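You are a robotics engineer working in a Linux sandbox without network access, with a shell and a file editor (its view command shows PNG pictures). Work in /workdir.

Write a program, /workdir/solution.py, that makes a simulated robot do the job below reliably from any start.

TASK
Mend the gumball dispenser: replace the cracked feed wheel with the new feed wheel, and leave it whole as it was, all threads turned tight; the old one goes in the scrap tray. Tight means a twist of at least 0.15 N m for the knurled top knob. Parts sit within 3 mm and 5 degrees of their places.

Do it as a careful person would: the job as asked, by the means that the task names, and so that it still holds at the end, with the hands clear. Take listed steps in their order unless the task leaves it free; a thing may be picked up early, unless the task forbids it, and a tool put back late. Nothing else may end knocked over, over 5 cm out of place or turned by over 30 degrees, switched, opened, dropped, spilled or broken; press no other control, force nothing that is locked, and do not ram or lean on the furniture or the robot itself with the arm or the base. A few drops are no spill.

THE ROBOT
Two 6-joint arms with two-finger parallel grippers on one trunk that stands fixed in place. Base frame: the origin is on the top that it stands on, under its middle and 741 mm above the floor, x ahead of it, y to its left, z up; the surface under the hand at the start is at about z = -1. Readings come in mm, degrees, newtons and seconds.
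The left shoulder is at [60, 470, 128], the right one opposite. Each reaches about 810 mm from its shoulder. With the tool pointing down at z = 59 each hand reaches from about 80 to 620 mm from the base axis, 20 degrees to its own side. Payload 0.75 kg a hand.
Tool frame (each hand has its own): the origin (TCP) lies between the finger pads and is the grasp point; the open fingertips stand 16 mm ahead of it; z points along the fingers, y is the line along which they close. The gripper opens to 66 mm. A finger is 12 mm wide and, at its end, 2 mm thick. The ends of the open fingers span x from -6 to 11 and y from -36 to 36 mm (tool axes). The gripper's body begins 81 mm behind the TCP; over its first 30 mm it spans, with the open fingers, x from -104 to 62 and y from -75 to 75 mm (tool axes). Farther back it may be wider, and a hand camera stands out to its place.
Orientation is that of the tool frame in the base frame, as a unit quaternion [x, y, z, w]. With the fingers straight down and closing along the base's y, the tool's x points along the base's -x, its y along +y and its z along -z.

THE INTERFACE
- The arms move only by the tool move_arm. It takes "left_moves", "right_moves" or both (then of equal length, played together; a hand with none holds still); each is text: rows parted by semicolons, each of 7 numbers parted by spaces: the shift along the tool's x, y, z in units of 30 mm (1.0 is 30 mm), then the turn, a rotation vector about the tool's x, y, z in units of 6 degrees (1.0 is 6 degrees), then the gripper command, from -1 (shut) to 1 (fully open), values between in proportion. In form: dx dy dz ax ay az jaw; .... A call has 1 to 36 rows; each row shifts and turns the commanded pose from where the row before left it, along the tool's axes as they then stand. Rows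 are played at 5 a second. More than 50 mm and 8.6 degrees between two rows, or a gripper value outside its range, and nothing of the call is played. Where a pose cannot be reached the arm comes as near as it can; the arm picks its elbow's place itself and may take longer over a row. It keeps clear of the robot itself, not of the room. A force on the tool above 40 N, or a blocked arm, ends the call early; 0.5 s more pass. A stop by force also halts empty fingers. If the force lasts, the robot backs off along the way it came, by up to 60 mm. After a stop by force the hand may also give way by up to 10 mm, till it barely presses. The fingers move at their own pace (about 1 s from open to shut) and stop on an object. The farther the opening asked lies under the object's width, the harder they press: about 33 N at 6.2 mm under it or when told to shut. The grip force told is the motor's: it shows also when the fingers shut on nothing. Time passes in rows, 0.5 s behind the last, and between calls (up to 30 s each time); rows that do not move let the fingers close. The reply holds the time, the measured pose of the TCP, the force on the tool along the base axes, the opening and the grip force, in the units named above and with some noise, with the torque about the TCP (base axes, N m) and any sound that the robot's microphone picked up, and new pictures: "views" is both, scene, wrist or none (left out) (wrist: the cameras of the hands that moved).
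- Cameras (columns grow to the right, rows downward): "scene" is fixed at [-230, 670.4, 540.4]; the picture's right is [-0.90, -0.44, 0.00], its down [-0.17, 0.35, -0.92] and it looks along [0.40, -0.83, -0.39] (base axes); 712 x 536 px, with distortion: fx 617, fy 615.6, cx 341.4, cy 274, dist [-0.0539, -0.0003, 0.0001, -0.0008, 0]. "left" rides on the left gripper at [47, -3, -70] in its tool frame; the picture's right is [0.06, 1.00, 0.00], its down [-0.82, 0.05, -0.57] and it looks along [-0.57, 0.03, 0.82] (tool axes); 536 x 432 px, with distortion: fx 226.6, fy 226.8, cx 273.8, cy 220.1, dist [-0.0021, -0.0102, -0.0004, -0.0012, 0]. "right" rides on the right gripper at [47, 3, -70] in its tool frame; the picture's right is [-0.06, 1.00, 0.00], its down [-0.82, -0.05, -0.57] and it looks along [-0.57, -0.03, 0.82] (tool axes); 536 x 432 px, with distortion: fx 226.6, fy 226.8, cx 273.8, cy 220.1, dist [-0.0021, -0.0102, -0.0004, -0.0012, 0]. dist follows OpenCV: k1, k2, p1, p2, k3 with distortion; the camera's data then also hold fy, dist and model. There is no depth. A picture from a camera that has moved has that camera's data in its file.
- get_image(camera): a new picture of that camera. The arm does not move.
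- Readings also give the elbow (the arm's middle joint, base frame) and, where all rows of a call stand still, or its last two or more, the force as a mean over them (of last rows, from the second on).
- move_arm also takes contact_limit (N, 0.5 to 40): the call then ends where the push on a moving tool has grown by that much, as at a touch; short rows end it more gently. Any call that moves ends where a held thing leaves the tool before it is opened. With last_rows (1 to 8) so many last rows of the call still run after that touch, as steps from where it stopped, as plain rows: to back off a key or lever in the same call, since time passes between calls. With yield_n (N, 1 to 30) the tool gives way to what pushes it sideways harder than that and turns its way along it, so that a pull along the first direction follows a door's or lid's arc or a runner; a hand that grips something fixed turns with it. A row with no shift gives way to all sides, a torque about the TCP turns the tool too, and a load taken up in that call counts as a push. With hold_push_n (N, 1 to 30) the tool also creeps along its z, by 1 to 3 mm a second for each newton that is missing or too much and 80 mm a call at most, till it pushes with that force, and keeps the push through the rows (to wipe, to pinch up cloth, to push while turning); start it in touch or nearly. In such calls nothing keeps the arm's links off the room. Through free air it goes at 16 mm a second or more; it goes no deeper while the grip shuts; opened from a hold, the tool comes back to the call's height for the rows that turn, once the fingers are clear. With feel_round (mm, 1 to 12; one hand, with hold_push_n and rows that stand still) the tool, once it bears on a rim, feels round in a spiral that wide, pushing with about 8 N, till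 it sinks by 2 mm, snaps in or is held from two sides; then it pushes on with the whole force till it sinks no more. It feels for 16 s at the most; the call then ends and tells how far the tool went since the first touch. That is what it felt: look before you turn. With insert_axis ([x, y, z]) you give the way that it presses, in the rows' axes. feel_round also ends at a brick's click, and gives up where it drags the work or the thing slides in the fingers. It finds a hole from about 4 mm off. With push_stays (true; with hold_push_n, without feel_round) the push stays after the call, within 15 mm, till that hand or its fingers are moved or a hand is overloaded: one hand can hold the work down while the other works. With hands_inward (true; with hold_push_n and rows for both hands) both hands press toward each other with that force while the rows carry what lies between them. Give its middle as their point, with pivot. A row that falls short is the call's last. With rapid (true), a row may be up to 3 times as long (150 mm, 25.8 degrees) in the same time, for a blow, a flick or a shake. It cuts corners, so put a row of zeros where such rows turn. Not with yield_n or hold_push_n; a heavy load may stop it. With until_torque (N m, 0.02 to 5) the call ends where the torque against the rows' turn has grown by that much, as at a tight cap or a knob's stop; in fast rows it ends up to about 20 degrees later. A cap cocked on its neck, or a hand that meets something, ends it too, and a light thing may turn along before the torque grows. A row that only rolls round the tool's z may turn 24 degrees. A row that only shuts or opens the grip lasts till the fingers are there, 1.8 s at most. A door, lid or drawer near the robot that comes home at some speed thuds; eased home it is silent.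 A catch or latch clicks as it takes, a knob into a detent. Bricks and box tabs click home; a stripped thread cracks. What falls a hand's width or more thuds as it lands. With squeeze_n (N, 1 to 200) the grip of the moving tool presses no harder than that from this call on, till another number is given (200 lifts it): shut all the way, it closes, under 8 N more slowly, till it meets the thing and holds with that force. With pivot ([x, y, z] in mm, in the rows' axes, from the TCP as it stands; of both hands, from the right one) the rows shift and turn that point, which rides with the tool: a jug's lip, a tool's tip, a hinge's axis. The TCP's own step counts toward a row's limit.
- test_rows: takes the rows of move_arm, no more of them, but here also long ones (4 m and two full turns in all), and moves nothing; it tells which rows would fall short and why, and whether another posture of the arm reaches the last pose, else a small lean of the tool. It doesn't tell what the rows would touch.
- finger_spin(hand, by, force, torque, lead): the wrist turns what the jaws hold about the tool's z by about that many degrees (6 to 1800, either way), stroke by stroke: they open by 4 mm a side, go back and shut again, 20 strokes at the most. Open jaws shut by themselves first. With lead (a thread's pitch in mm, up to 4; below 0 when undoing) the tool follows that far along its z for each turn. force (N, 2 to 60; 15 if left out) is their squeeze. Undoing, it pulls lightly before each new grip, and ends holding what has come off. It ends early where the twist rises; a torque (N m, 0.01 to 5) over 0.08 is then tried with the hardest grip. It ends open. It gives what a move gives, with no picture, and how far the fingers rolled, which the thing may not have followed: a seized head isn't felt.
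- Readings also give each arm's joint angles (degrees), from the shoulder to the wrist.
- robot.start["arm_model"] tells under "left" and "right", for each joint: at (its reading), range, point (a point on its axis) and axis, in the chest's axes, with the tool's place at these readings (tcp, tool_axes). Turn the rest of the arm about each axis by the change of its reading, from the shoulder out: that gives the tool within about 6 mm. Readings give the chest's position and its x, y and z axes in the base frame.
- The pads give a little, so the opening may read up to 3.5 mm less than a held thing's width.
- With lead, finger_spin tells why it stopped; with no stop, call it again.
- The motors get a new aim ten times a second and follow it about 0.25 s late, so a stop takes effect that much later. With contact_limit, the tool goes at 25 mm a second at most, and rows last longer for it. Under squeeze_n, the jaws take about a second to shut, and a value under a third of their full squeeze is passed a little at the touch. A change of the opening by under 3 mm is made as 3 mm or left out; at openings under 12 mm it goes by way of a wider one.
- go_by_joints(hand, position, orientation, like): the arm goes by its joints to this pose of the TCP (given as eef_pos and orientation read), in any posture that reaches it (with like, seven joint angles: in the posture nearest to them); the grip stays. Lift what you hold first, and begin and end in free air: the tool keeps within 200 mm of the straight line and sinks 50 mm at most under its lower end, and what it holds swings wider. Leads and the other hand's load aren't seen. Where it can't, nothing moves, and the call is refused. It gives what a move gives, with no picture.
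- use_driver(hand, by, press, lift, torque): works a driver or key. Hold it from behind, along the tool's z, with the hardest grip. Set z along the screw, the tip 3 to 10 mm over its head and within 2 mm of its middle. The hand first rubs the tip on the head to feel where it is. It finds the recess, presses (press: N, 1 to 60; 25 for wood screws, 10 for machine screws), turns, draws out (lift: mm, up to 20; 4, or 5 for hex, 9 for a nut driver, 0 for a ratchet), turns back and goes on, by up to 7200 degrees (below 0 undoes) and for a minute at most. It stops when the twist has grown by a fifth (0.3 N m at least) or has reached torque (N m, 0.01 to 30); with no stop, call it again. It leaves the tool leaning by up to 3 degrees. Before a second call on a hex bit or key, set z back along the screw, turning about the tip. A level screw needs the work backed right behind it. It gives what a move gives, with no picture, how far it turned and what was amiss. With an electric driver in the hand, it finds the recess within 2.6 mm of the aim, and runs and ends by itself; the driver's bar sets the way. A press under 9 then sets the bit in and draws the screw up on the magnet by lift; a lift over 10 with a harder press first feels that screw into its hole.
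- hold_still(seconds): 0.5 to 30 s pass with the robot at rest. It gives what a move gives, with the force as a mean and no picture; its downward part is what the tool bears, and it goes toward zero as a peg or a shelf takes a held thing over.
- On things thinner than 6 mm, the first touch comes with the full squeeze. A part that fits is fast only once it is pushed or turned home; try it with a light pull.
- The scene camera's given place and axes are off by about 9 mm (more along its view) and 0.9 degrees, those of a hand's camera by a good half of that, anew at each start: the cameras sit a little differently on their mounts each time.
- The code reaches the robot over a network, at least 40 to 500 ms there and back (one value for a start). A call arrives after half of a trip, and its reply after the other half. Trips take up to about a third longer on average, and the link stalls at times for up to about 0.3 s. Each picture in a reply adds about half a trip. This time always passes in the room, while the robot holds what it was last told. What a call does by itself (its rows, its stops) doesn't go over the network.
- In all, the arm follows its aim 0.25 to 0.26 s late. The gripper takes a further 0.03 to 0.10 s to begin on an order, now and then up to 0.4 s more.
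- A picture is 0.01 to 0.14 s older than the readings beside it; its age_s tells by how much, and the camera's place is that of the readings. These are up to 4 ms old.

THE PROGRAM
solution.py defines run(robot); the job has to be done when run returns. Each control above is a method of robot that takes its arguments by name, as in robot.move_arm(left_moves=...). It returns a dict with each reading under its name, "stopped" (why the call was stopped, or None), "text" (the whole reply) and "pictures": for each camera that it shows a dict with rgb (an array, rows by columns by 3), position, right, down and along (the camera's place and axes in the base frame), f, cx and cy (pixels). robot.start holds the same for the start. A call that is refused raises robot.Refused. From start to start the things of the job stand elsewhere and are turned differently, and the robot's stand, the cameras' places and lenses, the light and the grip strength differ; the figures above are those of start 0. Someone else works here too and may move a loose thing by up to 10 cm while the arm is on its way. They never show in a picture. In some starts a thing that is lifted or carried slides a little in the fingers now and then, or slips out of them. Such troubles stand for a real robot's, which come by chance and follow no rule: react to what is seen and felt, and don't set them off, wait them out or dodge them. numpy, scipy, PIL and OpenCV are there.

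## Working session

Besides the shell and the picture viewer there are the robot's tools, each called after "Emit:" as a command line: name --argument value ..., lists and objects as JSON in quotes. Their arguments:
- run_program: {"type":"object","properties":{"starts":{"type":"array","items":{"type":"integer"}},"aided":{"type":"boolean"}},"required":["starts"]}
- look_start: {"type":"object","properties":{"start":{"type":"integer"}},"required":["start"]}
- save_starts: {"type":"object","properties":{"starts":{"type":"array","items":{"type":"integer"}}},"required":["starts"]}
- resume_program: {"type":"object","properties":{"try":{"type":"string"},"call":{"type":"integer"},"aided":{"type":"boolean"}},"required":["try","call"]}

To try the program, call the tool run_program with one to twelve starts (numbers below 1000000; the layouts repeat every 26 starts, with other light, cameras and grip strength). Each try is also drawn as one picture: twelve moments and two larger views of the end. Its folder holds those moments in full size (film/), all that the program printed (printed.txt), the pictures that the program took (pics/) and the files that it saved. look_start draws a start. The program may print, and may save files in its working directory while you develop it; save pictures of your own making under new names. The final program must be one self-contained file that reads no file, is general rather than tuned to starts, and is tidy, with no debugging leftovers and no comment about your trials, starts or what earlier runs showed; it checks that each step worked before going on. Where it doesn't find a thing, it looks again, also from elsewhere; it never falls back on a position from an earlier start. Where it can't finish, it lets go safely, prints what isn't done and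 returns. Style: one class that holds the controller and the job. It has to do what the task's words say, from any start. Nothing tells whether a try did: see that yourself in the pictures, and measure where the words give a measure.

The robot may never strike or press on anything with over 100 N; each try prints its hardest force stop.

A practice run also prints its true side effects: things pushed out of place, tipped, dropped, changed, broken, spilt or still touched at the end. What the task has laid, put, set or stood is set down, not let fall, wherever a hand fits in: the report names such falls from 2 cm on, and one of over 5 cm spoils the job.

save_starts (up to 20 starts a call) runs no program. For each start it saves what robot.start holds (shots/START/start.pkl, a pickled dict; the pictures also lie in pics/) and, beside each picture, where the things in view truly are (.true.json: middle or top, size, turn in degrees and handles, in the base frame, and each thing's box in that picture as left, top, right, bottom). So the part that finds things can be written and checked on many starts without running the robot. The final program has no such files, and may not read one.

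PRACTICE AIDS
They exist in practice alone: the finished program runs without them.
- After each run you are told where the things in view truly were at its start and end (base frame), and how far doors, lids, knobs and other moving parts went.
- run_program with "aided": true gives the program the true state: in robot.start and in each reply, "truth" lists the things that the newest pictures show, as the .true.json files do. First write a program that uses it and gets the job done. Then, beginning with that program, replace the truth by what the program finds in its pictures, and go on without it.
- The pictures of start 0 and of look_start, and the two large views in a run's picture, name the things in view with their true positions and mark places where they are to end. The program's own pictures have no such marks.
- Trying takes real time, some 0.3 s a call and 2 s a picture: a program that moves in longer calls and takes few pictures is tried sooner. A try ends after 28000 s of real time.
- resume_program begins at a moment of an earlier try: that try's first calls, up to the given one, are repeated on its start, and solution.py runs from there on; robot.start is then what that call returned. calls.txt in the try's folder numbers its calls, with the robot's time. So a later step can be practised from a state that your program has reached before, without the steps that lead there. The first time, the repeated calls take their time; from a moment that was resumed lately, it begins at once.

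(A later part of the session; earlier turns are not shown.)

```bash
cd /workdir && cat src/3vis.py src/4parts.py
```

```text
# ------------------------------------------------------------------- fitting shapes to pictures


def make_shape(solids, rings, walls=(), holes=(), ball=None, sides=(0, 0), period=0):
    """A turned part, told by radius and height over its foot.

    solids: opaque cross-sections; rings: (r, z) edges, the plainest first; walls: (r, z0, z1) cylinders;
    holes: (distance, bearing, r, z) off-centre circles; ball: (r, z of middle, z0, z1);
    sides: half lengths of straight pieces that make the rings rounded rectangles;
    period: the turn after which it looks the same, or 0 if it is round.
    """
    section = np.zeros((1200, 320), np.uint8)
    for solid in solids:
        cv2.fillPoly(section, [np.round((np.array(solid) + [0, 20]) * 4).astype(np.int32)], 1)
    return SimpleNamespace(section=cv2.erode(section, np.ones((3, 3))) > 0, rings=rings, walls=walls,
                           holes=holes, ball=ball, sides=sides, period=period)


def circle(middle, radius, first=(1, 0, 0), second=(0, 1, 0)):
    angle = np.linspace(0, 2 * np.pi, int(12 + 2.2 * radius), endpoint=False)[:, None]
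    return (middle + radius * (np.cos(angle) * first + np.sin(angle) * second),
            np.cos(angle) * second - np.sin(angle) * first)


def ring(shape, radius, z):
    points, along = circle(z * UP, radius)
    edges = [(points + np.sign(points + 1e-6) * [*shape.sides, 0], along)]
    for axis, side in itertools.product((0, 1), (-1, 1)):
        ticks = np.arange(-shape.sides[axis], shape.sides[axis], 2.5)[:, None] * np.eye(3)[axis]
        out = side * (shape.sides[1 - axis] + radius) * np.eye(3)[1 - axis]
        edges.append((z * UP + out + ticks, np.tile(np.eye(3)[axis], (len(ticks), 1))))
    return tuple(map(np.vstack, zip(*edges)))


def outline(shape, eye, holes=True):
    """Points and directions of the edges that show from `eye`, all in the part's frame."""
    edges = [ring(shape, r, z) for r, z in shape.rings]
    if holes:
        edges += [circle(far * heading(angle) + z * UP, r) for far, angle, r, z in shape.holes]
    for r, low, high in shape.walls:
        heights = np.linspace(low + 1, high - 1, min(30, int((high - low) / 1.3)))[:, None] * UP
        if np.hypot(*eye[:2]) > 1.5 * r:
            for side in (-1, 1):
                angle = bearing(eye) + side * np.degrees(np.arccos(r / np.hypot(*eye[:2])))
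                edges.append((r * heading(angle) + heights, np.tile(UP, (len(heights), 1))))
    if shape.ball:
        r, z, low, high = shape.ball
        toward = eye - z * UP
        share, level = r * r / (toward @ toward), unit(np.cross(toward, UP))
        if share < 1:
            points, along = circle(z * UP + share * toward, r * np.sqrt(1 - share), level, np.cross(level, unit(toward)))
            keep = (points[:, 2] > low) & (points[:, 2] < high)
            edges.append((points[keep], along[keep]))
    points, along = map(np.vstack, zip(*edges))
    ray = points[:, None] + unit(eye - points)[:, None] * (np.linspace(0.8, 11, 60) ** 2)[:, None]
    hidden = shape.section[np.clip((ray[..., 2] + 20) * 4 + 0.5, 0, 1199).astype(int),
                           np.minimum(np.hypot(ray[..., 0], ray[..., 1]) * 4 + 0.5, 319).astype(int)].any(axis=1)
    return points[~hidden], along[~hidden]


def shape_mask(shape, picture, camera, place, axes):
    """The pixels that a shape covers, unless it is of glass."""
    mask = np.zeros(picture["rgb"].shape[:2], np.uint8)
    if shape.section.any():
        points = np.vstack([ring(shape, r, z)[0] for r, z in shape.rings])
        cv2.fillConvexPoly(mask, cv2.convexHull(project(picture, camera, place + points @ axes.T).astype(np.int32)), 1)
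    return ndimage.binary_dilation(mask, iterations=5)


def edge_grain(image):
    """Direction of the edges as a doubled angle, of length near 1 where they are clear."""
    dx, dy = (cv2.Sobel(image, -1, *order, scale=1 / 8) for order in ((1, 0), (0, 1)))
    xx, yy, xy = (dx * dx).sum(axis=2), (dy * dy).sum(axis=2), (dx * dy).sum(axis=2)
    return np.dstack([xx - yy, 2 * xy]) / (xx + yy + 40)[..., None]


def make_view(picture, camera, blocked):
    """A picture with its camera, its usable pixels and the direction of its edges."""
    image = cv2.GaussianBlur(picture["rgb"].astype(np.float32), (0, 0), 0.7)
    usable = np.pad(~blocked[3:-3, 3:-3], 3).astype(np.float32)
    return SimpleNamespace(picture=picture, camera=camera, image=image, usable=usable,
                           grain=edge_grain(image) * usable[..., None])


def seen_edges(shape, view, place, axes, holes=True):
    """The shape's visible edge points (part frame), their pixels, and their normals in the picture."""
    points, along = outline(shape, (view.camera[0] - place) @ axes, holes)
    pixels = project(view.picture, view.camera, place + points @ axes.T)
    along = project(view.picture, view.camera, place + (points + 0.1 * along) @ axes.T) - pixels
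    return points, pixels, unit(along[:, ::-1] * [1, -1] + 1e-9)


def edge_scores(shape, views, place, axes, shifts=np.zeros((1, 3)), holes=True):
    """How well (up to 1) the pictures show the shape's edges, for each shift of its place."""
    total, count, wanted = 0, 0, 0
    for view in views:
        points, _, normal = seen_edges(shape, view, place, axes, holes)
        pixels = project(view.picture, view.camera, place + points @ axes.T + shifts[:, None])
        doubled = np.c_[normal[:, 0] ** 2 - normal[:, 1] ** 2, 2 * normal[:, 0] * normal[:, 1]]
        total = total + (sample(view.grain, pixels) * doubled).sum(axis=(1, 2))
        count = count + sample(view.usable, pixels).sum(axis=1)
        wanted += len(points)
    return total / np.maximum(count, 0.3 * wanted + 1)


def grid(*spans):
    """All shifts for per-axis (reach, step)."""
    ticks = [np.arange(-round(reach / step), round(reach / step) + 1) * step for reach, step in spans]
    return np.stack(np.meshgrid(*ticks, indexing="ij"), -1).reshape(-1, len(spans)).astype(float)


def edge_offsets(view, pixels, normal, reach):
    """Distance along each normal to the likeliest edge, and a weight for it."""
    steps = np.arange(-reach - 1.5, reach + 1.6, 0.5)
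    line = pixels[:, None] + normal[:, None] * steps[:, None]
    sideways = (normal[:, ::-1] * [1, -1])[:, None]
    colours = sum(sample(view.image, line + k * sideways) for k in (-1, 0, 1)) / 3
    light = colours ** 2 / (2 * colours.mean(axis=(1, 2), keepdims=True) + 1)  # blur is even in linear light
    change, steps = np.linalg.norm(light[:, 2:] - light[:, :-2], axis=2), steps[2:-2]
    before, here, after = change[:, :-2], change[:, 1:-1], change[:, 2:]
    merit = (here >= before) * (here > after) * here / (here + 12) * np.exp(-(steps / reach) ** 2)
    best = (np.arange(len(pixels)), merit.argmax(axis=1))
    before, here, after = before[best], here[best], after[best]
    offset = steps[best[1]] + 0.25 * (before - after) / np.minimum(before - 2 * here + after, -1e-6)
    usable = sample(view.usable, line).min(axis=1) > 0.5
    return np.clip(offset, -reach, reach), usable * (merit[best] > 0) * here ** 2 / (here ** 2 + 60)


def fit(shape, views, place, axes, spread, holes=True, reaches=(5, 4, 3, 2, 2, 1.5, 1.5)):
    """Pull a pose onto the pictures' edges. `spread`: how far each shift and turn may be off."""
    def posed(change):
        return place + change[:3], turn(change[3:]) @ axes

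    change, stiffness = np.zeros(6), np.diag(1 / np.maximum(spread, 1e-4))
    for reach in reaches:
        rows, wanted = [stiffness], [-stiffness @ change]
        for view in views:
            points, pixels, normal = seen_edges(shape, view, *posed(change), holes)
            offset, weight = edge_offsets(view, pixels, normal, reach)
            weight = weight / (1 + (offset / (0.5 * reach)) ** 2)

            def across(trial):
                at, turned = posed(trial)
                return (project(view.picture, view.camera, at + points @ turned.T) * normal).sum(axis=1)

            rows.append(slopes(across, change)[1] * weight[:, None])
            wanted.append(offset * weight)
        change = change + np.linalg.lstsq(np.vstack(rows), np.concatenate(wanted), rcond=None)[0]
    return posed(change)


def match(shape, views, place, axes, reach=9.0, rise=2.0):
    """The best upright pose of a shape near a guess, with its score."""
    shifts = grid((reach, 1.5), (reach, 1.5), (rise, 2))
    place = place + shifts[edge_scores(shape, views, place, axes, shifts, holes=False).argmax()]
    spread = [9, 9, max(rise, 0.3), 0, 0, 5]
    place, axes = fit(shape, views, place, axes, spread, holes=False)
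    if shape.holes:
        turns = about_z(np.arange(0, shape.period, 4.0)) @ axes
        axes = max(turns, key=lambda turned: edge_scores(shape, views, place, turned)[0])
        place, axes = fit(shape, views, place, axes, spread, reaches=(3, 2, 1.5, 1.5))
    return SimpleNamespace(place=place, axes=axes, score=edge_scores(shape, views, place, axes)[0])


# ------------------------------------------------------------------------- the table seen from above

CELL = 2.0
PLAN = np.stack(np.meshgrid(np.arange(-160, 680, CELL), np.arange(-660, 660, CELL), [0.0], indexing="ij"), -1)[:, :, 0]


def on_plan(values, places):
    """Values of a map at places."""
    cells = np.clip((places[..., :2] - PLAN[0, 0, :2]) / CELL + 0.5, 0, np.subtract(values.shape, 1)).astype(int)
    return values[cells[..., 0], cells[..., 1]]


def plan_view(view, z):
    """A picture laid out on the level plane at height z, and the cells that it covers."""
    coarse = project(view.picture, view.camera, PLAN[::4, ::4] + [1.5 * CELL, 1.5 * CELL, z])
    pixels = cv2.resize(coarse.astype(np.float32), PLAN.shape[1::-1])
    return cv2.remap(view.image, pixels, None, cv2.INTER_LINEAR), cv2.remap(view.usable, pixels, None, 0) > 0.5


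def likely_poses(shape, views, z, allowed, count=5):
    """Upright poses at height z, within the allowed cells, where the shape's plainest ring shows best."""
    radius, height = shape.rings[0]
    grain, seen = 0, 0
    for view in views:
        image, covered = plan_view(view, z + height)
        grain = grain + edge_grain(cv2.GaussianBlur(image, (0, 0), 0.8) / 2) @ [1, 1j] * covered
        seen = seen + covered
    grain = grain / (seen + 0.25 * len(views))
    turns = about_z(np.arange(0, shape.period, 6.0) if any(shape.sides) else np.zeros(1))
    points, along = ring(shape, radius, 0)
    votes = []
    for axes in turns:
        kernel = np.zeros((101, 101), complex)
        rows, columns = np.round(50 - (points @ axes.T)[:, :2] / CELL).astype(int).T
        np.add.at(kernel, (rows, columns), ((along @ axes.T)[:, :2] @ [1, 1j]) ** 2)
        votes.append(signal.fftconvolve(grain, kernel, "same").real * allowed)
    best, poses = np.max(votes, axis=0), []
    for _ in range(count):
        cell = np.unravel_index(best.argmax(), best.shape)
        poses.append((PLAN[cell] + z * UP, turns[np.argmax([vote[cell] for vote in votes])]))
        best[apart(PLAN, PLAN[cell]) < 9] = 0
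    return poses


def find(shape, views, heights, allowed):
    """The best match of a shape that stands anywhere in the allowed cells."""
    shifts = grid((4, 2), (4, 2), (0, 1))
    poses = [pose for z in heights for pose in likely_poses(shape, views, z, allowed)]
    poses.sort(key=lambda pose: -edge_scores(shape, views, *pose, shifts, holes=False).max())
    return max((match(shape, views, *pose, reach=4.5) for pose in poses[:3]), key=lambda found: found.score)


def shared_grain(images, masks):
    """The cells where the masked parts of several plan views show the same fine pattern."""
    def blur(values, sigma):
        return cv2.GaussianBlur(np.asarray(values, np.float32), (0, 0), sigma)

    total, squares = 0, 0
    for image, mask in zip(images, masks):
        mask = ndimage.binary_erosion(mask, iterations=2)
        shade = np.log(image[..., 2] + 12) * mask
        pattern = (blur(shade, 1) / (blur(mask, 1) + 1e-6) - blur(shade, 4) / (blur(mask, 4) + 1e-6)) * mask
        pattern /= np.sqrt(blur(pattern ** 2, 3) + 0.004 ** 2)
        total, squares = total + pattern, squares + pattern ** 2
    return blur(total ** 2 - squares, 4) > 2 + 0.8 * blur(squares, 4)


def bare_table(views, z):
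    """The cells where several pictures agree on the table's grain and colour."""
    images, covers = zip(*(plan_view(view, z) for view in views))
    tints = [np.log(image[..., :2] + 12) - np.log(image[..., 2:] + 12) for image in images]
    flat = shared_grain(images, covers) & (apart(PLAN, [100, 0]) < 300)
    usual = np.median(np.vstack([tint[covered & flat] for tint, covered in zip(tints, covers)]), axis=0)
    masks = []
    for tint, covered in zip(tints, covers):
        strength = tint @ usual / (usual @ usual)
        off_hue = np.linalg.norm(tint - strength[..., None] * usual, axis=2)
        masks.append(covered & (abs(strength - 1.3) < 0.85) & (off_hue < 0.12))
    return shared_grain(images, masks)


# ----------------------------------------------------------------------------------- the parts


def tube(inner, outer, low, high):
    return [(inner, low), (outer, low), (outer, high), (inner, high)]


LID_BODY = [(0, 0), (40.4, 0), (40.4, 8), (28, 14), (13, 18), (13, 30), (0, 30)]
KNOB_BODY = [(0, 0), (12, 0), (14, 2), (14, 14), (11, 17.7), (0, 18)]
BASE_BODY = [tube(0, 43, 60, 88), tube(41, 43, 88, 102), tube(0, 3, 88, 228)]
ROD = [(3, 122, 170), (3, 170, 216)]
SHAPES = {
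    "top": make_shape([LID_BODY, np.add(KNOB_BODY, [0, 30])], [(40.45, 8.1), (40.3, 0), (14, 44.1), (11, 47.7)],
                      [(13, 18, 30)]),
    "capped lid": make_shape([LID_BODY, tube(0, 15, 30, 54)], [(40.45, 8.1), (40.3, 0), (13, 18.2)], [(13, 18, 30)]),
    "lid": make_shape([LID_BODY], [(40.45, 8.1), (40.3, 0), (13, 18.2), (13, 30)], [(13, 18, 30)]),
    "knob": make_shape([KNOB_BODY], [(13.95, 13.9), (11.05, 17.6), (13.95, 2)], [(13.95, 2, 14)]),
    "globe": make_shape([], [(36.3, 108), (32.8, 108), (44.8, 0), (48.7, 0)], ball=(60.9, 52.2, 22, 88)),
    "seated globe": make_shape([tube(0, 43, 0, 8), tube(41, 43, 0, 14), tube(0, 15, 0, 30), tube(0, 3, 0, 140)],
                               [(36.3, 108), (32.8, 108), (41, 14)], [(3, 34, 82), (3, 82, 128)],
                               ball=(60.9, 52.2, 30, 88)),
    "plate": make_shape([tube(0, 38.7, 0, 2), tube(0, 14.9, 0, 18)],
                        [(38.72, 2.1), (38.72, 0), (14.9, 2.1), (14.9, 18), (11.17, 18)], [(14.9, 2, 18)],
                        [(26.4, 180, 9.47, 2.1)], period=360),
    "wheel": make_shape([tube(0, 38.66, 1, 8), tube(0, 9.9, 0, 30)],
                        [(38.66, 8), (38.66, 1), (9.9, 8), (9.9, 29.9), (3.8, 29.9)], [(9.9, 8, 30)],
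                        [(24.4, angle, 11.44, 8) for angle in (0, 120, 240)], period=120),
    "base": make_shape(BASE_BODY, [(42.5, 102.5), (41, 102), (41, 88), (43.4, 88.8)], ROD,
                       [(25, 0, 11.68, 88.2)], period=360),
    "base with wheel": make_shape(BASE_BODY + [tube(0, 38.66, 88, 96), tube(0, 9.9, 88, 118)],
                                  [(42.5, 102.5), (41, 102), (38.66, 96), (9.9, 117.9), (43.4, 88.8)],
                                  ROD + [(9.9, 96, 118)], [(24.4, angle, 11.44, 96) for angle in (0, 120, 240)],
                                  period=120),
    "base with plate": make_shape(BASE_BODY + [tube(0, 38.7, 88, 98), tube(0, 14.9, 88, 114), tube(0, 9.9, 88, 118)],
                                  [(42.5, 102.5), (41, 102), (38.72, 98.1), (14.9, 114), (43.4, 88.8)],
                                  ROD + [(14.9, 98, 114)], [(26.4, 180, 9.47, 98.1)], period=360),
    "tray": make_shape([], [(14.7, 28)], sides=(60, 45), period=180),
}


@dataclass
class Part:
    """How a part sits on the dispenser and how it is held. Heights count from its foot."""
    shape: str
    radius: float
    height: float
    seat: float  # height of its foot over the table when it is in place
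    entry: float  # how far over the seat it has to find its way in
    shown_as: tuple  # the dispenser's look while this is the top part, and that shape's height
    period: int  # the turn after which it fits again
    tilts: tuple  # tilts of the tool that hold it well
    least_tilt: int  # the tilt at which the gripper clears the rod
    floor: float  # height of the fingertips
    pinch: tuple  # the point of the tool that lies on its axis
    width: float  # the opening that holds it
    loose: float  # the opening that lets go
    firm: float = 0  # the opening to ask for; the globe is held by spreading the fingers in its neck


WHEEL = Part("wheel", radius=39, height=30, seat=88, entry=141, shown_as=("base with wheel", 0), period=120,
             tilts=(40, 35, 45, 15, 0, -15), least_tilt=35, floor=13.5, pinch=(3, 0, 9), width=18.5, loose=34)
PARTS = {
    "cracked wheel": WHEEL,
    "new wheel": WHEEL,
    "plate": Part("plate", radius=39, height=18, seat=96, entry=22, shown_as=("base with plate", 0), period=360,
                  tilts=(40, 35, 45, 15, 0), least_tilt=35, floor=7.5, pinch=(3, 0, 9), width=28.7, loose=42),
    "globe": Part("globe", radius=62, height=108, seat=88, entry=15, shown_as=("seated globe", 88), period=360,
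                  tilts=(20, 10, 30), least_tilt=10, floor=93, pinch=(3.3, 0, 3), width=47.9, loose=36, firm=66),
    "lid": Part("lid", radius=41, height=30, seat=190, entry=39, shown_as=("lid", 190), period=360,
                tilts=(10, 20, 0, 30), least_tilt=0, floor=20.5, pinch=(3, 0, 11), width=24.8, loose=42),
    "knob": Part("knob", radius=15, height=18, seat=225.5, entry=4, shown_as=("capped lid", 190), period=10,
                 tilts=(0, 4, 8), least_tilt=0, floor=3, pinch=(0, 0, 11), width=27.4, loose=42),
}
ROD_TIP, ROD_GAP = 229, 16  # height of the rod, and the room that a carried part keeps over it
KNOB_GRIP, THREAD_TURNS = 241, 6.3  # height of the TCP while it turns the knob, and the turns that free it
TRAY_FLOOR = 4
AZIMUTHS = np.arange(0, 360, 10)


def grasp_pose(part, foot, azimuth, tilt):
    """The tool's pose that holds a part standing at `foot`."""
    plain = tool_axes(0, tilt)
    lowest = min(plain[2] @ corner for corner in ([-6, 0, 16], [11, 0, 16]))
    return foot + (part.floor - lowest) * UP - (plain[0] @ part.pinch) * heading(azimuth), tool_axes(azimuth, tilt)


def carry_costs(start, end):
    """From costs by grip and azimuth at both ends, those by turn on the way, grip and first azimuth."""
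    return np.stack([start + np.roll(end, -steps, axis=-1) for steps in range(len(AZIMUTHS))], axis=-3)
```

```bash
cd /workdir && cat src/6arm.py src/7room.py
```

```text
# Poses from which a hand surveys the table, given for the right one:
# bearing from the shoulder, distance, and the tool's azimuth, tilt and roll.
SURVEY = [(5, 240, 5, 0, 0), (35, 220, 35, 0, 0), (65, 160, 65, 0, 0), (95, 150, 95, 0, 0), (85, 290, 85, 5, 45),
          (75, 370, 35, 40, 0), (60, 390, 60, 55, 0), (42, 370, 85, 48, 0), (60, 350, 60, 25, 0),
          (55, 340, 55, 5, -50), (40, 380, 70, 15, 0), (25, 300, 85, 20, 0)]
SURVEY_HEIGHT = 325
# Balls that cover the gripper, fingertips first: x, y, z in the tool frame, and radius.
HAND_BALLS = [(2, -20, 0, 17), (2, 20, 0, 17), (0, -25, -50, 26), (0, 25, -50, 26), (-10, -50, -105, 28),
              (-10, 50, -105, 28), (42, 0, -90, 22), (-95, 0, -117, 28), (-55, 0, -125, 25), (0, 0, -150, 38)]
# Upright cylinders that cover the mast's foot and the arms' bases: x, y, radius, height.
ROBOT_BLOCKS = [(0, 0, 54, 60), (0, 0, 35, 115), (60, 470, 78, 170), (60, -470, 78, 170),
                (-60, 470, 85, 85), (-60, -470, 85, 85)]
MAST_LEAN = np.array([-0.35, 0, 0])
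# What covers the table and is no part of the job is taken for a card this high that leans away.
WALL_HEIGHT, WALL_LEAN = 275, np.array([0.25, 0, 0])
HOVER = 70  # how far behind a grasp the tool stands to look
# Where to try next when a part does not find its way in.
PECKS = np.vstack([np.zeros(3), 1.6 * heading(np.array([0, 180, 90, 270])), 3 * heading(np.arange(30, 360, 60))])
SURE = 0.4  # the least score at which a shape counts as seen


def survey_pose(hand, toward, distance, azimuth, tilt, roll):
    mirror = -SIDE[hand]
    return (SHOULDER[hand] * [1, 1, 0] + distance * heading(mirror * toward) + SURVEY_HEIGHT * UP,
            tool_axes(mirror * azimuth, tilt, mirror * roll))


class Mishap(Exception):
    """A step went wrong and may be tried again."""


class Failure(Exception):
    """A step could not be done."""


class GumballRepair:
    """The controller of the two arms and the job."""

    def __init__(self, robot):
        self.robot = robot
        self.reading = robot.start
        self.arms = {hand: SimpleNamespace(calibration=np.zeros(12), shift=np.zeros(3), nominal=None, opening=66.0)
                     for hand in HANDS}
        self.things = {}  # where each thing was last seen: the place of its foot, and its yaw
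        self.stack = ["cracked wheel", "plate", "globe", "lid", "knob"]
        self.held = None  # the part in the working hand, and its pose in the tool frame
        self.table = 0.0
        self.floor_gap = self.wall_gap = None  # maps of the distance to what isn't bare table
        for hand in HANDS:
            self.forget_aim(hand)

    # ------------------------------------------------------------------------------ arm control

    def joints(self, hand):
        return read_joints(self.reading, hand) + self.arms[hand].calibration[:6]

    def pose(self, hand):
        place, axes = forward(hand, self.joints(hand))
        return place + self.arms[hand].shift, axes

    def angles_for(self, hand, place, axes):
        return inverse(hand, place - self.arms[hand].shift, axes)

    def forget_aim(self, hand):
        """After a stop or a built-in skill, the robot's aim starts anew from where the arm is."""
        arm = self.arms[hand]
        arm.aim = forward(hand, read_joints(self.reading, hand))
        arm.goal, arm.way, arm.bias = self.joints(hand), np.zeros(6), np.zeros(6)

    def rows_for(self, hand, path):
        """Rows that take the joints along a path, each joint led by its friction's dead band."""
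        arm, rows = self.arms[hand], []
        for q in path:
            arm.way = np.where(np.abs(q - arm.goal) > 0.02, np.sign(q - arm.goal), arm.way)
            arm.goal = q
            place, axes = forward(hand, q - arm.calibration[:6] + arm.bias + arm.way * DEAD_BAND)
            row = np.r_[(place - arm.aim[0]) @ arm.aim[1] / 30, turn_vector(arm.aim[1].T @ axes) / 6,
                        arm.opening / 33 - 1]
            rows.append(" ".join(f"{value:.5f}" for value in row))
            arm.aim = place, axes
        return rows

    def play(self, paths, free=True, **options):
        """Play joint paths of equal length. In free air, each joint's lag is learnt on the way."""
        for first in range(0, len(next(iter(paths.values()))), 36):
            before = {hand: self.arms[hand].goal for hand in paths}
            moves = {hand + "_moves": ";".join(self.rows_for(hand, path[first:first + 36]))
                     for hand, path in paths.items()}
            self.reading = self.robot.move_arm(**moves, **options)
            if self.reading["stopped"] or "out of reach" in self.reading["text"]:
                for hand in paths:
                    self.forget_aim(hand)
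                raise Mishap(f"the arm stopped short: {self.reading['stopped'] or 'out of reach'}")
            for hand in paths:
                arm = self.arms[hand]
                arm.bias += 0.7 * free * (np.abs(arm.goal - before[hand]) > 0.02) * (arm.goal - self.joints(hand))

    def swing(self, goals):
        count = max(len(swing_path(hand, self.arms[hand].goal, goal)) for hand, goal in goals.items())
        self.play({hand: swing_path(hand, self.arms[hand].goal, goal, count) for hand, goal in goals.items()})

    def line(self, hand, place, axes, step=12.0, **options):
        """Move the tool straight, by `step` a row."""
        arm = self.arms[hand]
        self.play({hand: line_path(hand, arm.goal, place - arm.shift, axes, step)}, **options)

    def settle(self, hand, place, axes, level=0.5, height=0.8, tries=12):
        """Nudge the joints till the tool is at a pose, sparing those that stick and jump."""
        arm = self.arms[hand]
        bias_limits = arm.bias - 0.3 - DEAD_BAND / 2, arm.bias + 0.3 + DEAD_BAND / 2

        def misses(q):
            at, turned = forward(hand, q)
            return np.r_[(at + arm.shift - place) / [level, level, height], turn_vector(turned @ axes.T) / 0.9]

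        for _ in range(tries):
            q = self.joints(hand)
            miss, jacobian = slopes(misses, q)
            if max(np.hypot(*miss[:2]), abs(miss[2]), np.linalg.norm(miss[3:])) < 1:
                return True
            for moving in ([0, 3, 4, 5], [0, 2, 3, 4, 5], [0, 1, 2, 3, 4, 5]):
                change = np.zeros(6)
                change[moving] = -np.linalg.lstsq(jacobian[:, moving], miss, rcond=None)[0]
                if np.linalg.norm(miss + jacobian @ change) < 0.75:
                    break
            nudged = np.abs(change) > 0.03
            target = np.where(nudged, q + change, arm.goal)
            arm.goal = np.where(nudged, q, arm.goal)
            self.play({hand: [target]})
            arm.bias = np.clip(arm.bias, *bias_limits)
        return False

    def lower(self, hand, place, axes, slack):
        """Lower the tool till it is held up or `slack` under a place; gives its height over that place."""
        give = 1.5 + 0.009 * apart(place, SHOULDER[hand])  # a lag beyond what friction explains
        height = reached = self.pose(hand)[0][2] - place[2]
        while reached > -slack:
            height -= 0.6 * give
            self.line(hand, place + height * UP, axes, free=False)
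            reached = self.pose(hand)[0][2] - place[2]
            if reached - height > give:
                self.line(hand, place + (reached - 0.3 * give) * UP, axes, free=False)
                break
        return reached

    def roll(self, hand, angle, step=20.0, **options):
        """Turn the last joint alone to an angle."""
        arm = self.arms[hand]
        while abs(angle - arm.goal[5]) > 0.01:
            count = int(np.ceil(abs(angle - arm.goal[5]) / step))
            each, count = (angle - arm.goal[5]) / count, min(count, 36)
            rows = [f"0 0 0 0 0 {each / 6:.5f} {arm.opening / 33 - 1:.5f}"] * count
            self.reading = self.robot.move_arm(**{hand + "_moves": ";".join(rows)}, **options)
            if self.reading["stopped"]:
                self.forget_aim(hand)
                return False
            arm.aim = arm.aim[0], arm.aim[1] @ about_z(each * count)
            arm.goal = arm.goal + [0, 0, 0, 0, 0, each * count]
        return True

    def set_opening(self, hand, opening, **options):
        self.arms[hand].opening = opening
        self.play({hand: [self.arms[hand].goal]}, **options)
        return self.reading[hand + "_width"]

    # ----------------------------------------------------------------------------------- seeing

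    def snap(self, hands):
        self.play({hand: [self.arms[hand].goal] for hand in hands}, views="wrist")
        return {hand: SimpleNamespace(picture=self.reading["pictures"][hand], q=read_joints(self.reading, hand),
                                      width=self.reading[hand + "_width"]) for hand in hands}

    def view_of(self, hand, shot, load=None):
        arm = self.arms[hand]
        place, axes = hand_camera(hand, shot.q, arm.nominal, arm.calibration)
        mount = camera_mount(arm.nominal, arm.calibration)
        hidden = finger_mask(shot.picture, mount, shot.width)
        if load:
            hidden |= shape_mask(SHAPES[PARTS[load.name].shape], shot.picture, mount, load.place, load.axes)
        return make_view(shot.picture, (place + arm.shift, axes), hidden)

    def look(self, hand, past_load=True):
        return self.view_of(hand, self.snap([hand])[hand], past_load and self.held)

    def calibrate_hand(self, hand, shots):
        arm, mounts = self.arms[hand], []
        for shot in shots:
            (place, axes), camera = forward(hand, shot.q), told_camera(shot.picture)
            mounts.append(np.r_[(camera[0] - place) @ axes, turn_vector(axes.T @ camera[1])])
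        mount = np.mean(mounts, axis=0)
        arm.nominal = mount[:3], turn(mount[3:])
        calibration, agreeing = calibrate(hand, shots, arm.nominal, *find_fingers([s.picture for s in shots]))
        if agreeing < 200:
            raise Mishap(f"the {hand} hand's camera could not be calibrated")
        arm.goal = arm.goal + (calibration - arm.calibration)[:6]
        arm.calibration, arm.shift = calibration, np.zeros(3)

    def survey(self):
        shots = []
        for stop in SURVEY:
            self.swing({hand: self.angles_for(hand, *survey_pose(hand, *stop)) for hand in HANDS})
            shots.append(self.snap(HANDS))
        return {hand: [pair[hand] for pair in shots] for hand in HANDS}
    def take_stock(self):
        """Calibrate both hands, and find the dispenser, the new wheel, the tray and the bare table."""
        def views(hand):
            return [self.view_of(hand, shot) for shot in shots[hand]]

        def seek(shape, heights, allowed):
            found = {hand: find(SHAPES[shape], views(hand), heights, allowed) for hand in HANDS}
            best = max(found.values(), key=lambda each: each.score)
            if best.score < SURE:
                raise Mishap(f"the {shape} was not found")
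            return {hand: found[hand] for hand in sorted(HANDS, key=lambda hand: -found[hand].score)
                    if apart(found[hand].place, best.place) < 45}

        def best_of(found):
            hand, best = next(iter(found.items()))
            arm = self.arms[hand]
            return SimpleNamespace(place=swung(hand, best.place, waists[hand]) + arm.shift,
                                   yaw=bearing(best.axes[:, 0]) + waists[hand])

        shots = self.survey()
        for hand in HANDS:
            self.calibrate_hand(hand, shots[hand])
        rise = PARTS["lid"].seat * UP
        tops = seek("top", rise[2] + np.arange(-15, 16, 6), apart(PLAN, [150, 0]) < 450)
        base = next(iter(tops.values())).place - rise
        wheels, trays = (seek(shape, [base[2]], apart(PLAN, base) > 80) for shape in ("wheel", "tray"))
        waists = self.align_hands([found for found in (tops, tops, wheels, trays) if len(found) == 2])
        self.things = {"base": SimpleNamespace(yaw=0.0), "new wheel": best_of(wheels), "tray": best_of(trays)}
        self.place_base(best_of(tops).place - rise)
        self.table = self.things["base"].place[2]
        self.map_table(*(bare_table(views(hand), self.table) for hand in HANDS))

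    def align_hands(self, sightings):
        """Turn and shift each arm's frame so that both see things at the same places; gives the turns."""
        def misses(changes):
            left, right = ([swung(hand, found[hand].place, change[0]) + change[1:] for found in sightings]
                           for hand, change in zip(HANDS, changes.reshape(2, 4)))
            return np.r_[np.subtract(left, right).ravel() / 2, changes / np.tile([1, 3, 3, 3], 2)]

        miss, jacobian = slopes(misses, np.zeros(8))
        changes = -np.linalg.lstsq(jacobian, miss, rcond=None)[0].reshape(2, 4)
        for hand, change in zip(HANDS, changes):
            arm = self.arms[hand]
            arm.calibration[0] += change[0]
            arm.goal, arm.shift = arm.goal + [change[0], 0, 0, 0, 0, 0], change[1:]
        return dict(zip(HANDS, changes[:, 0]))

    def place_base(self, place):
        self.things["base"].place = place
        for name in self.stack:
            self.things[name] = SimpleNamespace(place=place + PARTS[name].seat * UP, yaw=self.home_yaw(name))

    # ------------------------------------------------------------------------------ keeping clear

    def map_table(self, left, right):
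        """Near a wall only the hand of that side is trusted, as the other one sees in under it."""
        def distance_to(cells):
            return CELL * ndimage.distance_transform_edt(~cells)

        def wide_parts(cells, radius, growth):
            return distance_to(distance_to(~cells) > radius) <= radius + growth

        def walls_round(bare):
            unknown = ~wide_parts(bare, 22, 0) & (PLAN[..., 0] > 185)  # ahead of the arms' base plates
            for x, y, radius, _ in self.blocks():
                unknown &= apart(PLAN, [x, y]) > radius + 25
            return wide_parts(unknown, 20, 12)

        bare = np.where(PLAN[..., 1] > 0, left, right) | (left | right) & (distance_to(walls_round(left | right)) > 140)
        walls = walls_round(bare)
        self.floor_gap = distance_to(~wide_parts(np.pad(bare[1:-1, 1:-1], 1), 22, -8))
        self.wall_gap = distance_to(walls) - distance_to(~walls)

    def blocks(self):
        """Upright cylinders that cover the known things: x, y, radius, height."""
        sizes = {"base": [(74, 88), (44, 103), (4, ROD_TIP)], "tray": [(92, 28)]}
        for name, part in PARTS.items():
            if not (self.held and self.held.name == name):
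                sizes[name] = [(part.radius, part.height + part.seat * (name in self.stack))]
        return ROBOT_BLOCKS + [(*self.things[name].place[:2], *size) for name in sizes for size in sizes[name]]

    def clearance(self, hand, q, at_work=None):
        """The gap round the arm and its load, for any array of joint angles.

        The table and what stands at the place `at_work` don't count when that is given.
        """
        elbow, wrist, place, axes = arm_points(hand, q)
        probes = [(place + axes @ point, radius, radius) for *point, radius in HAND_BALLS]
        probes += [(wrist + share * (elbow - wrist), 36, 36) for share in (0, 0.2, 0.4, 0.7)]
        if self.held:
            probes.append((place + axes @ self.held.place, PARTS[self.held.name].radius, 0))
        blocks, gaps = np.array(self.blocks()), []
        ignored = 0 if at_work is None else 1000 * (apart(at_work[..., None, :], blocks) < 10)
        for point, radius, depth in probes:
            point = point + self.arms[hand].shift
            height = point[..., 2:] - depth - self.table
            sideways = apart(point[..., None, :], blocks) - blocks[:, 2] - radius
            gaps.append((np.maximum(sideways, height - blocks[:, 3]) + ignored).min(axis=-1))
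            to_wall = on_plan(self.wall_gap, point - WALL_LEAN * np.minimum(height, WALL_HEIGHT))
            gaps.append(np.maximum(to_wall - radius, height[..., 0] - WALL_HEIGHT))
            gaps.append(apart(point, MAST_LEAN * np.maximum(point[..., 2:] - 100, 0)) - 19 - radius)
            if at_work is None:
                gaps.append(height[..., 0])
        return np.min(gaps, axis=0)

    def strain(self, hand, q, at_work=None):
        """How awkward or cramped postures are; infinite where they can't be taken."""
        margin = joint_margin(q)
        able, gap = margin > 1, np.zeros(margin.shape)
        work = None if at_work is None else np.broadcast_to(at_work, q.shape[:-1] + (3,))[able]
        gap[able] = self.clearance(hand, q[able], work)
        reach = apart(forward(hand, q)[0], SHOULDER[hand])
        cost = 8 / np.maximum(margin, 1) + (reach / 430) ** 3 + (q[..., 3] / 65) ** 2 + np.exp((25 - gap) / 10)
        return np.where(gap > 0, cost, np.inf)

    def travel(self, hand, place, axes):
        """Go to a pose by the clearest of several ways: up, across and down."""
        def rise(q, level):
            at, turned = forward(hand, q)
            path = np.vstack([q, line_path(hand, q, at + max(self.table + level - at[2], 0) * UP, turned, 16)])
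            return path[np.logical_and.accumulate(joint_margin(path) >= min(joint_margin(q), 0))]

        goal, ways = self.angles_for(hand, place, axes), []
        for level in (0, 120, 180, 240, 290, 330, 370, 410, 440):
            up, down = rise(self.arms[hand].goal, level), rise(goal, level)
            middle = (up[-1] + down[-1]) / 2
            drawn_in = inverse(hand, SHOULDER[hand] * [1, 1, 0] + 230 * heading(middle[0]) + max(level, 120) * UP,
                               tool_axes(middle[0], 15, middle[5]))
            for stops in ([up[-1], down[-1]], [up[-1], drawn_in, down[-1]]):
                across = [swing_path(hand, a, b) for a, b in zip(stops, stops[1:])]
                path = np.vstack([up[1:], *across, down[::-1]])
                gaps = self.clearance(hand, path)
                ways.append((np.exp((30 - gaps) / 8).sum() + 0.3 * len(path), gaps, path))
        _, gaps, path = min(ways, key=lambda way: way[0])
        if joint_margin(goal) < -1 or gaps.min() < min(gaps[0], gaps[-1], 5) - 5:
            raise Mishap("there is no clear way for the arm")
        self.play({hand: path})

    def park(self, hand):
        place, axes = survey_pose(hand, *SURVEY[0])
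        if np.linalg.norm(self.pose(hand)[0] - place) > 30:
            self.travel(hand, place, axes)

    def call_on(self, hand):
        """Only one arm works at a time; the other waits at its side of the table."""
        self.park(HANDS[1 - HANDS.index(hand)])

    # ---------------------------------------------------------------------------------- planning

    def free_spots(self, name):
        """Places on the table for a part, and how much it would be in the way at each."""
        part, spots = PARTS[name], PLAN[::14, ::14].reshape(-1, 3) + self.table * UP
        blocks = np.array(self.blocks())
        gaps = apart(spots[:, None], blocks) - blocks[:, 2] - part.radius
        room = on_plan(self.floor_gap, spots) - part.radius
        costs = (np.exp(-gaps / 55) @ (1 + (part.height + np.minimum(blocks[:, 3], 110)) / 35)
                 + 6 * np.exp(-room / 25) + 5 * np.exp((part.radius - on_plan(self.wall_gap, spots)) / 50))
        free = (room > 20) & (gaps.min(axis=1) > 25)
        return spots[free], costs[free]

    def grasp_costs(self, part, feet, grips, turned=0):
        """The strain of holding and lifting a part, by place, grip (hand and tilt) and azimuth."""
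        feet, costs = np.reshape(feet, (-1, 1, 3)), []
        on_rod = apart(feet, self.things["base"].place) < 10
        lift = np.where(on_rod, ROD_TIP + ROD_GAP - part.seat, 45)[..., None] * UP
        for hand, tilt in grips:
            place, axes = grasp_pose(part, feet, AZIMUTHS + turned, tilt)
            cost = self.strain(hand, self.angles_for(hand, np.array([place, place + lift]), axes), feet).max(axis=0)
            barred = on_rod & (tilt < part.least_tilt) | (SIDE[hand] * feet[..., 1] < -220)
            costs.append(np.where(barred, np.inf, cost + 0.25 * part.tilts.index(tilt)))
        return np.stack(costs, axis=1).astype(np.float32)

    def plan(self, name, target):
        """The next carry that brings a part "aside", to the "tray" or to its "seat", maybe by way of the table."""
        part, thing = PARTS[name], self.things[name]
        grips = list(itertools.product(HANDS, part.tilts))
        spots, crowding = self.free_spots(name)
        here, there = self.grasp_costs(part, thing.place, grips), self.grasp_costs(part, spots, grips)
        costs, turned = carry_costs(here, there) + crowding[:, None, None, None], 0
        costs += (abs(wrap(AZIMUTHS)) / 400 + apart(spots, thing.place)[:, None] / 500)[..., None, None]
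        if target != "aside":
            goal, period = self.things["tray"].place + TRAY_FLOOR * UP, 10
            if target == "seat":
                goal, period = self.things["base"].place + part.seat * UP, part.period
                turned = self.home_yaw(name) - thing.yaw
            at_goal = self.grasp_costs(part, goal, grips, turned)
            onward = carry_costs(there, at_goal).min(axis=(-2, -1))
            fitting = np.where((AZIMUTHS[:, None] + AZIMUTHS) % period == 0, 0, np.inf)
            costs += (onward[:, None] + fitting).min(axis=-1)[..., None, None]
            direct = carry_costs(here, at_goal) + fitting[0, :, None, None]
            if direct.min() <= costs.min():
                costs, spots = direct, [goal]
            else:
                target, turned = "aside", 0
        if not np.isfinite(costs).any():
            raise Failure(f"neither hand can carry the {name}")
        spot, steps, grip, azimuth = np.unravel_index(costs.argmin(), costs.shape)
        return SimpleNamespace(hand=grips[grip][0], tilt=grips[grip][1], azimuth=AZIMUTHS[azimuth], target=target,
                               place=spots[spot], yaw=thing.yaw + turned + AZIMUTHS[steps], cost=costs.min())
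```

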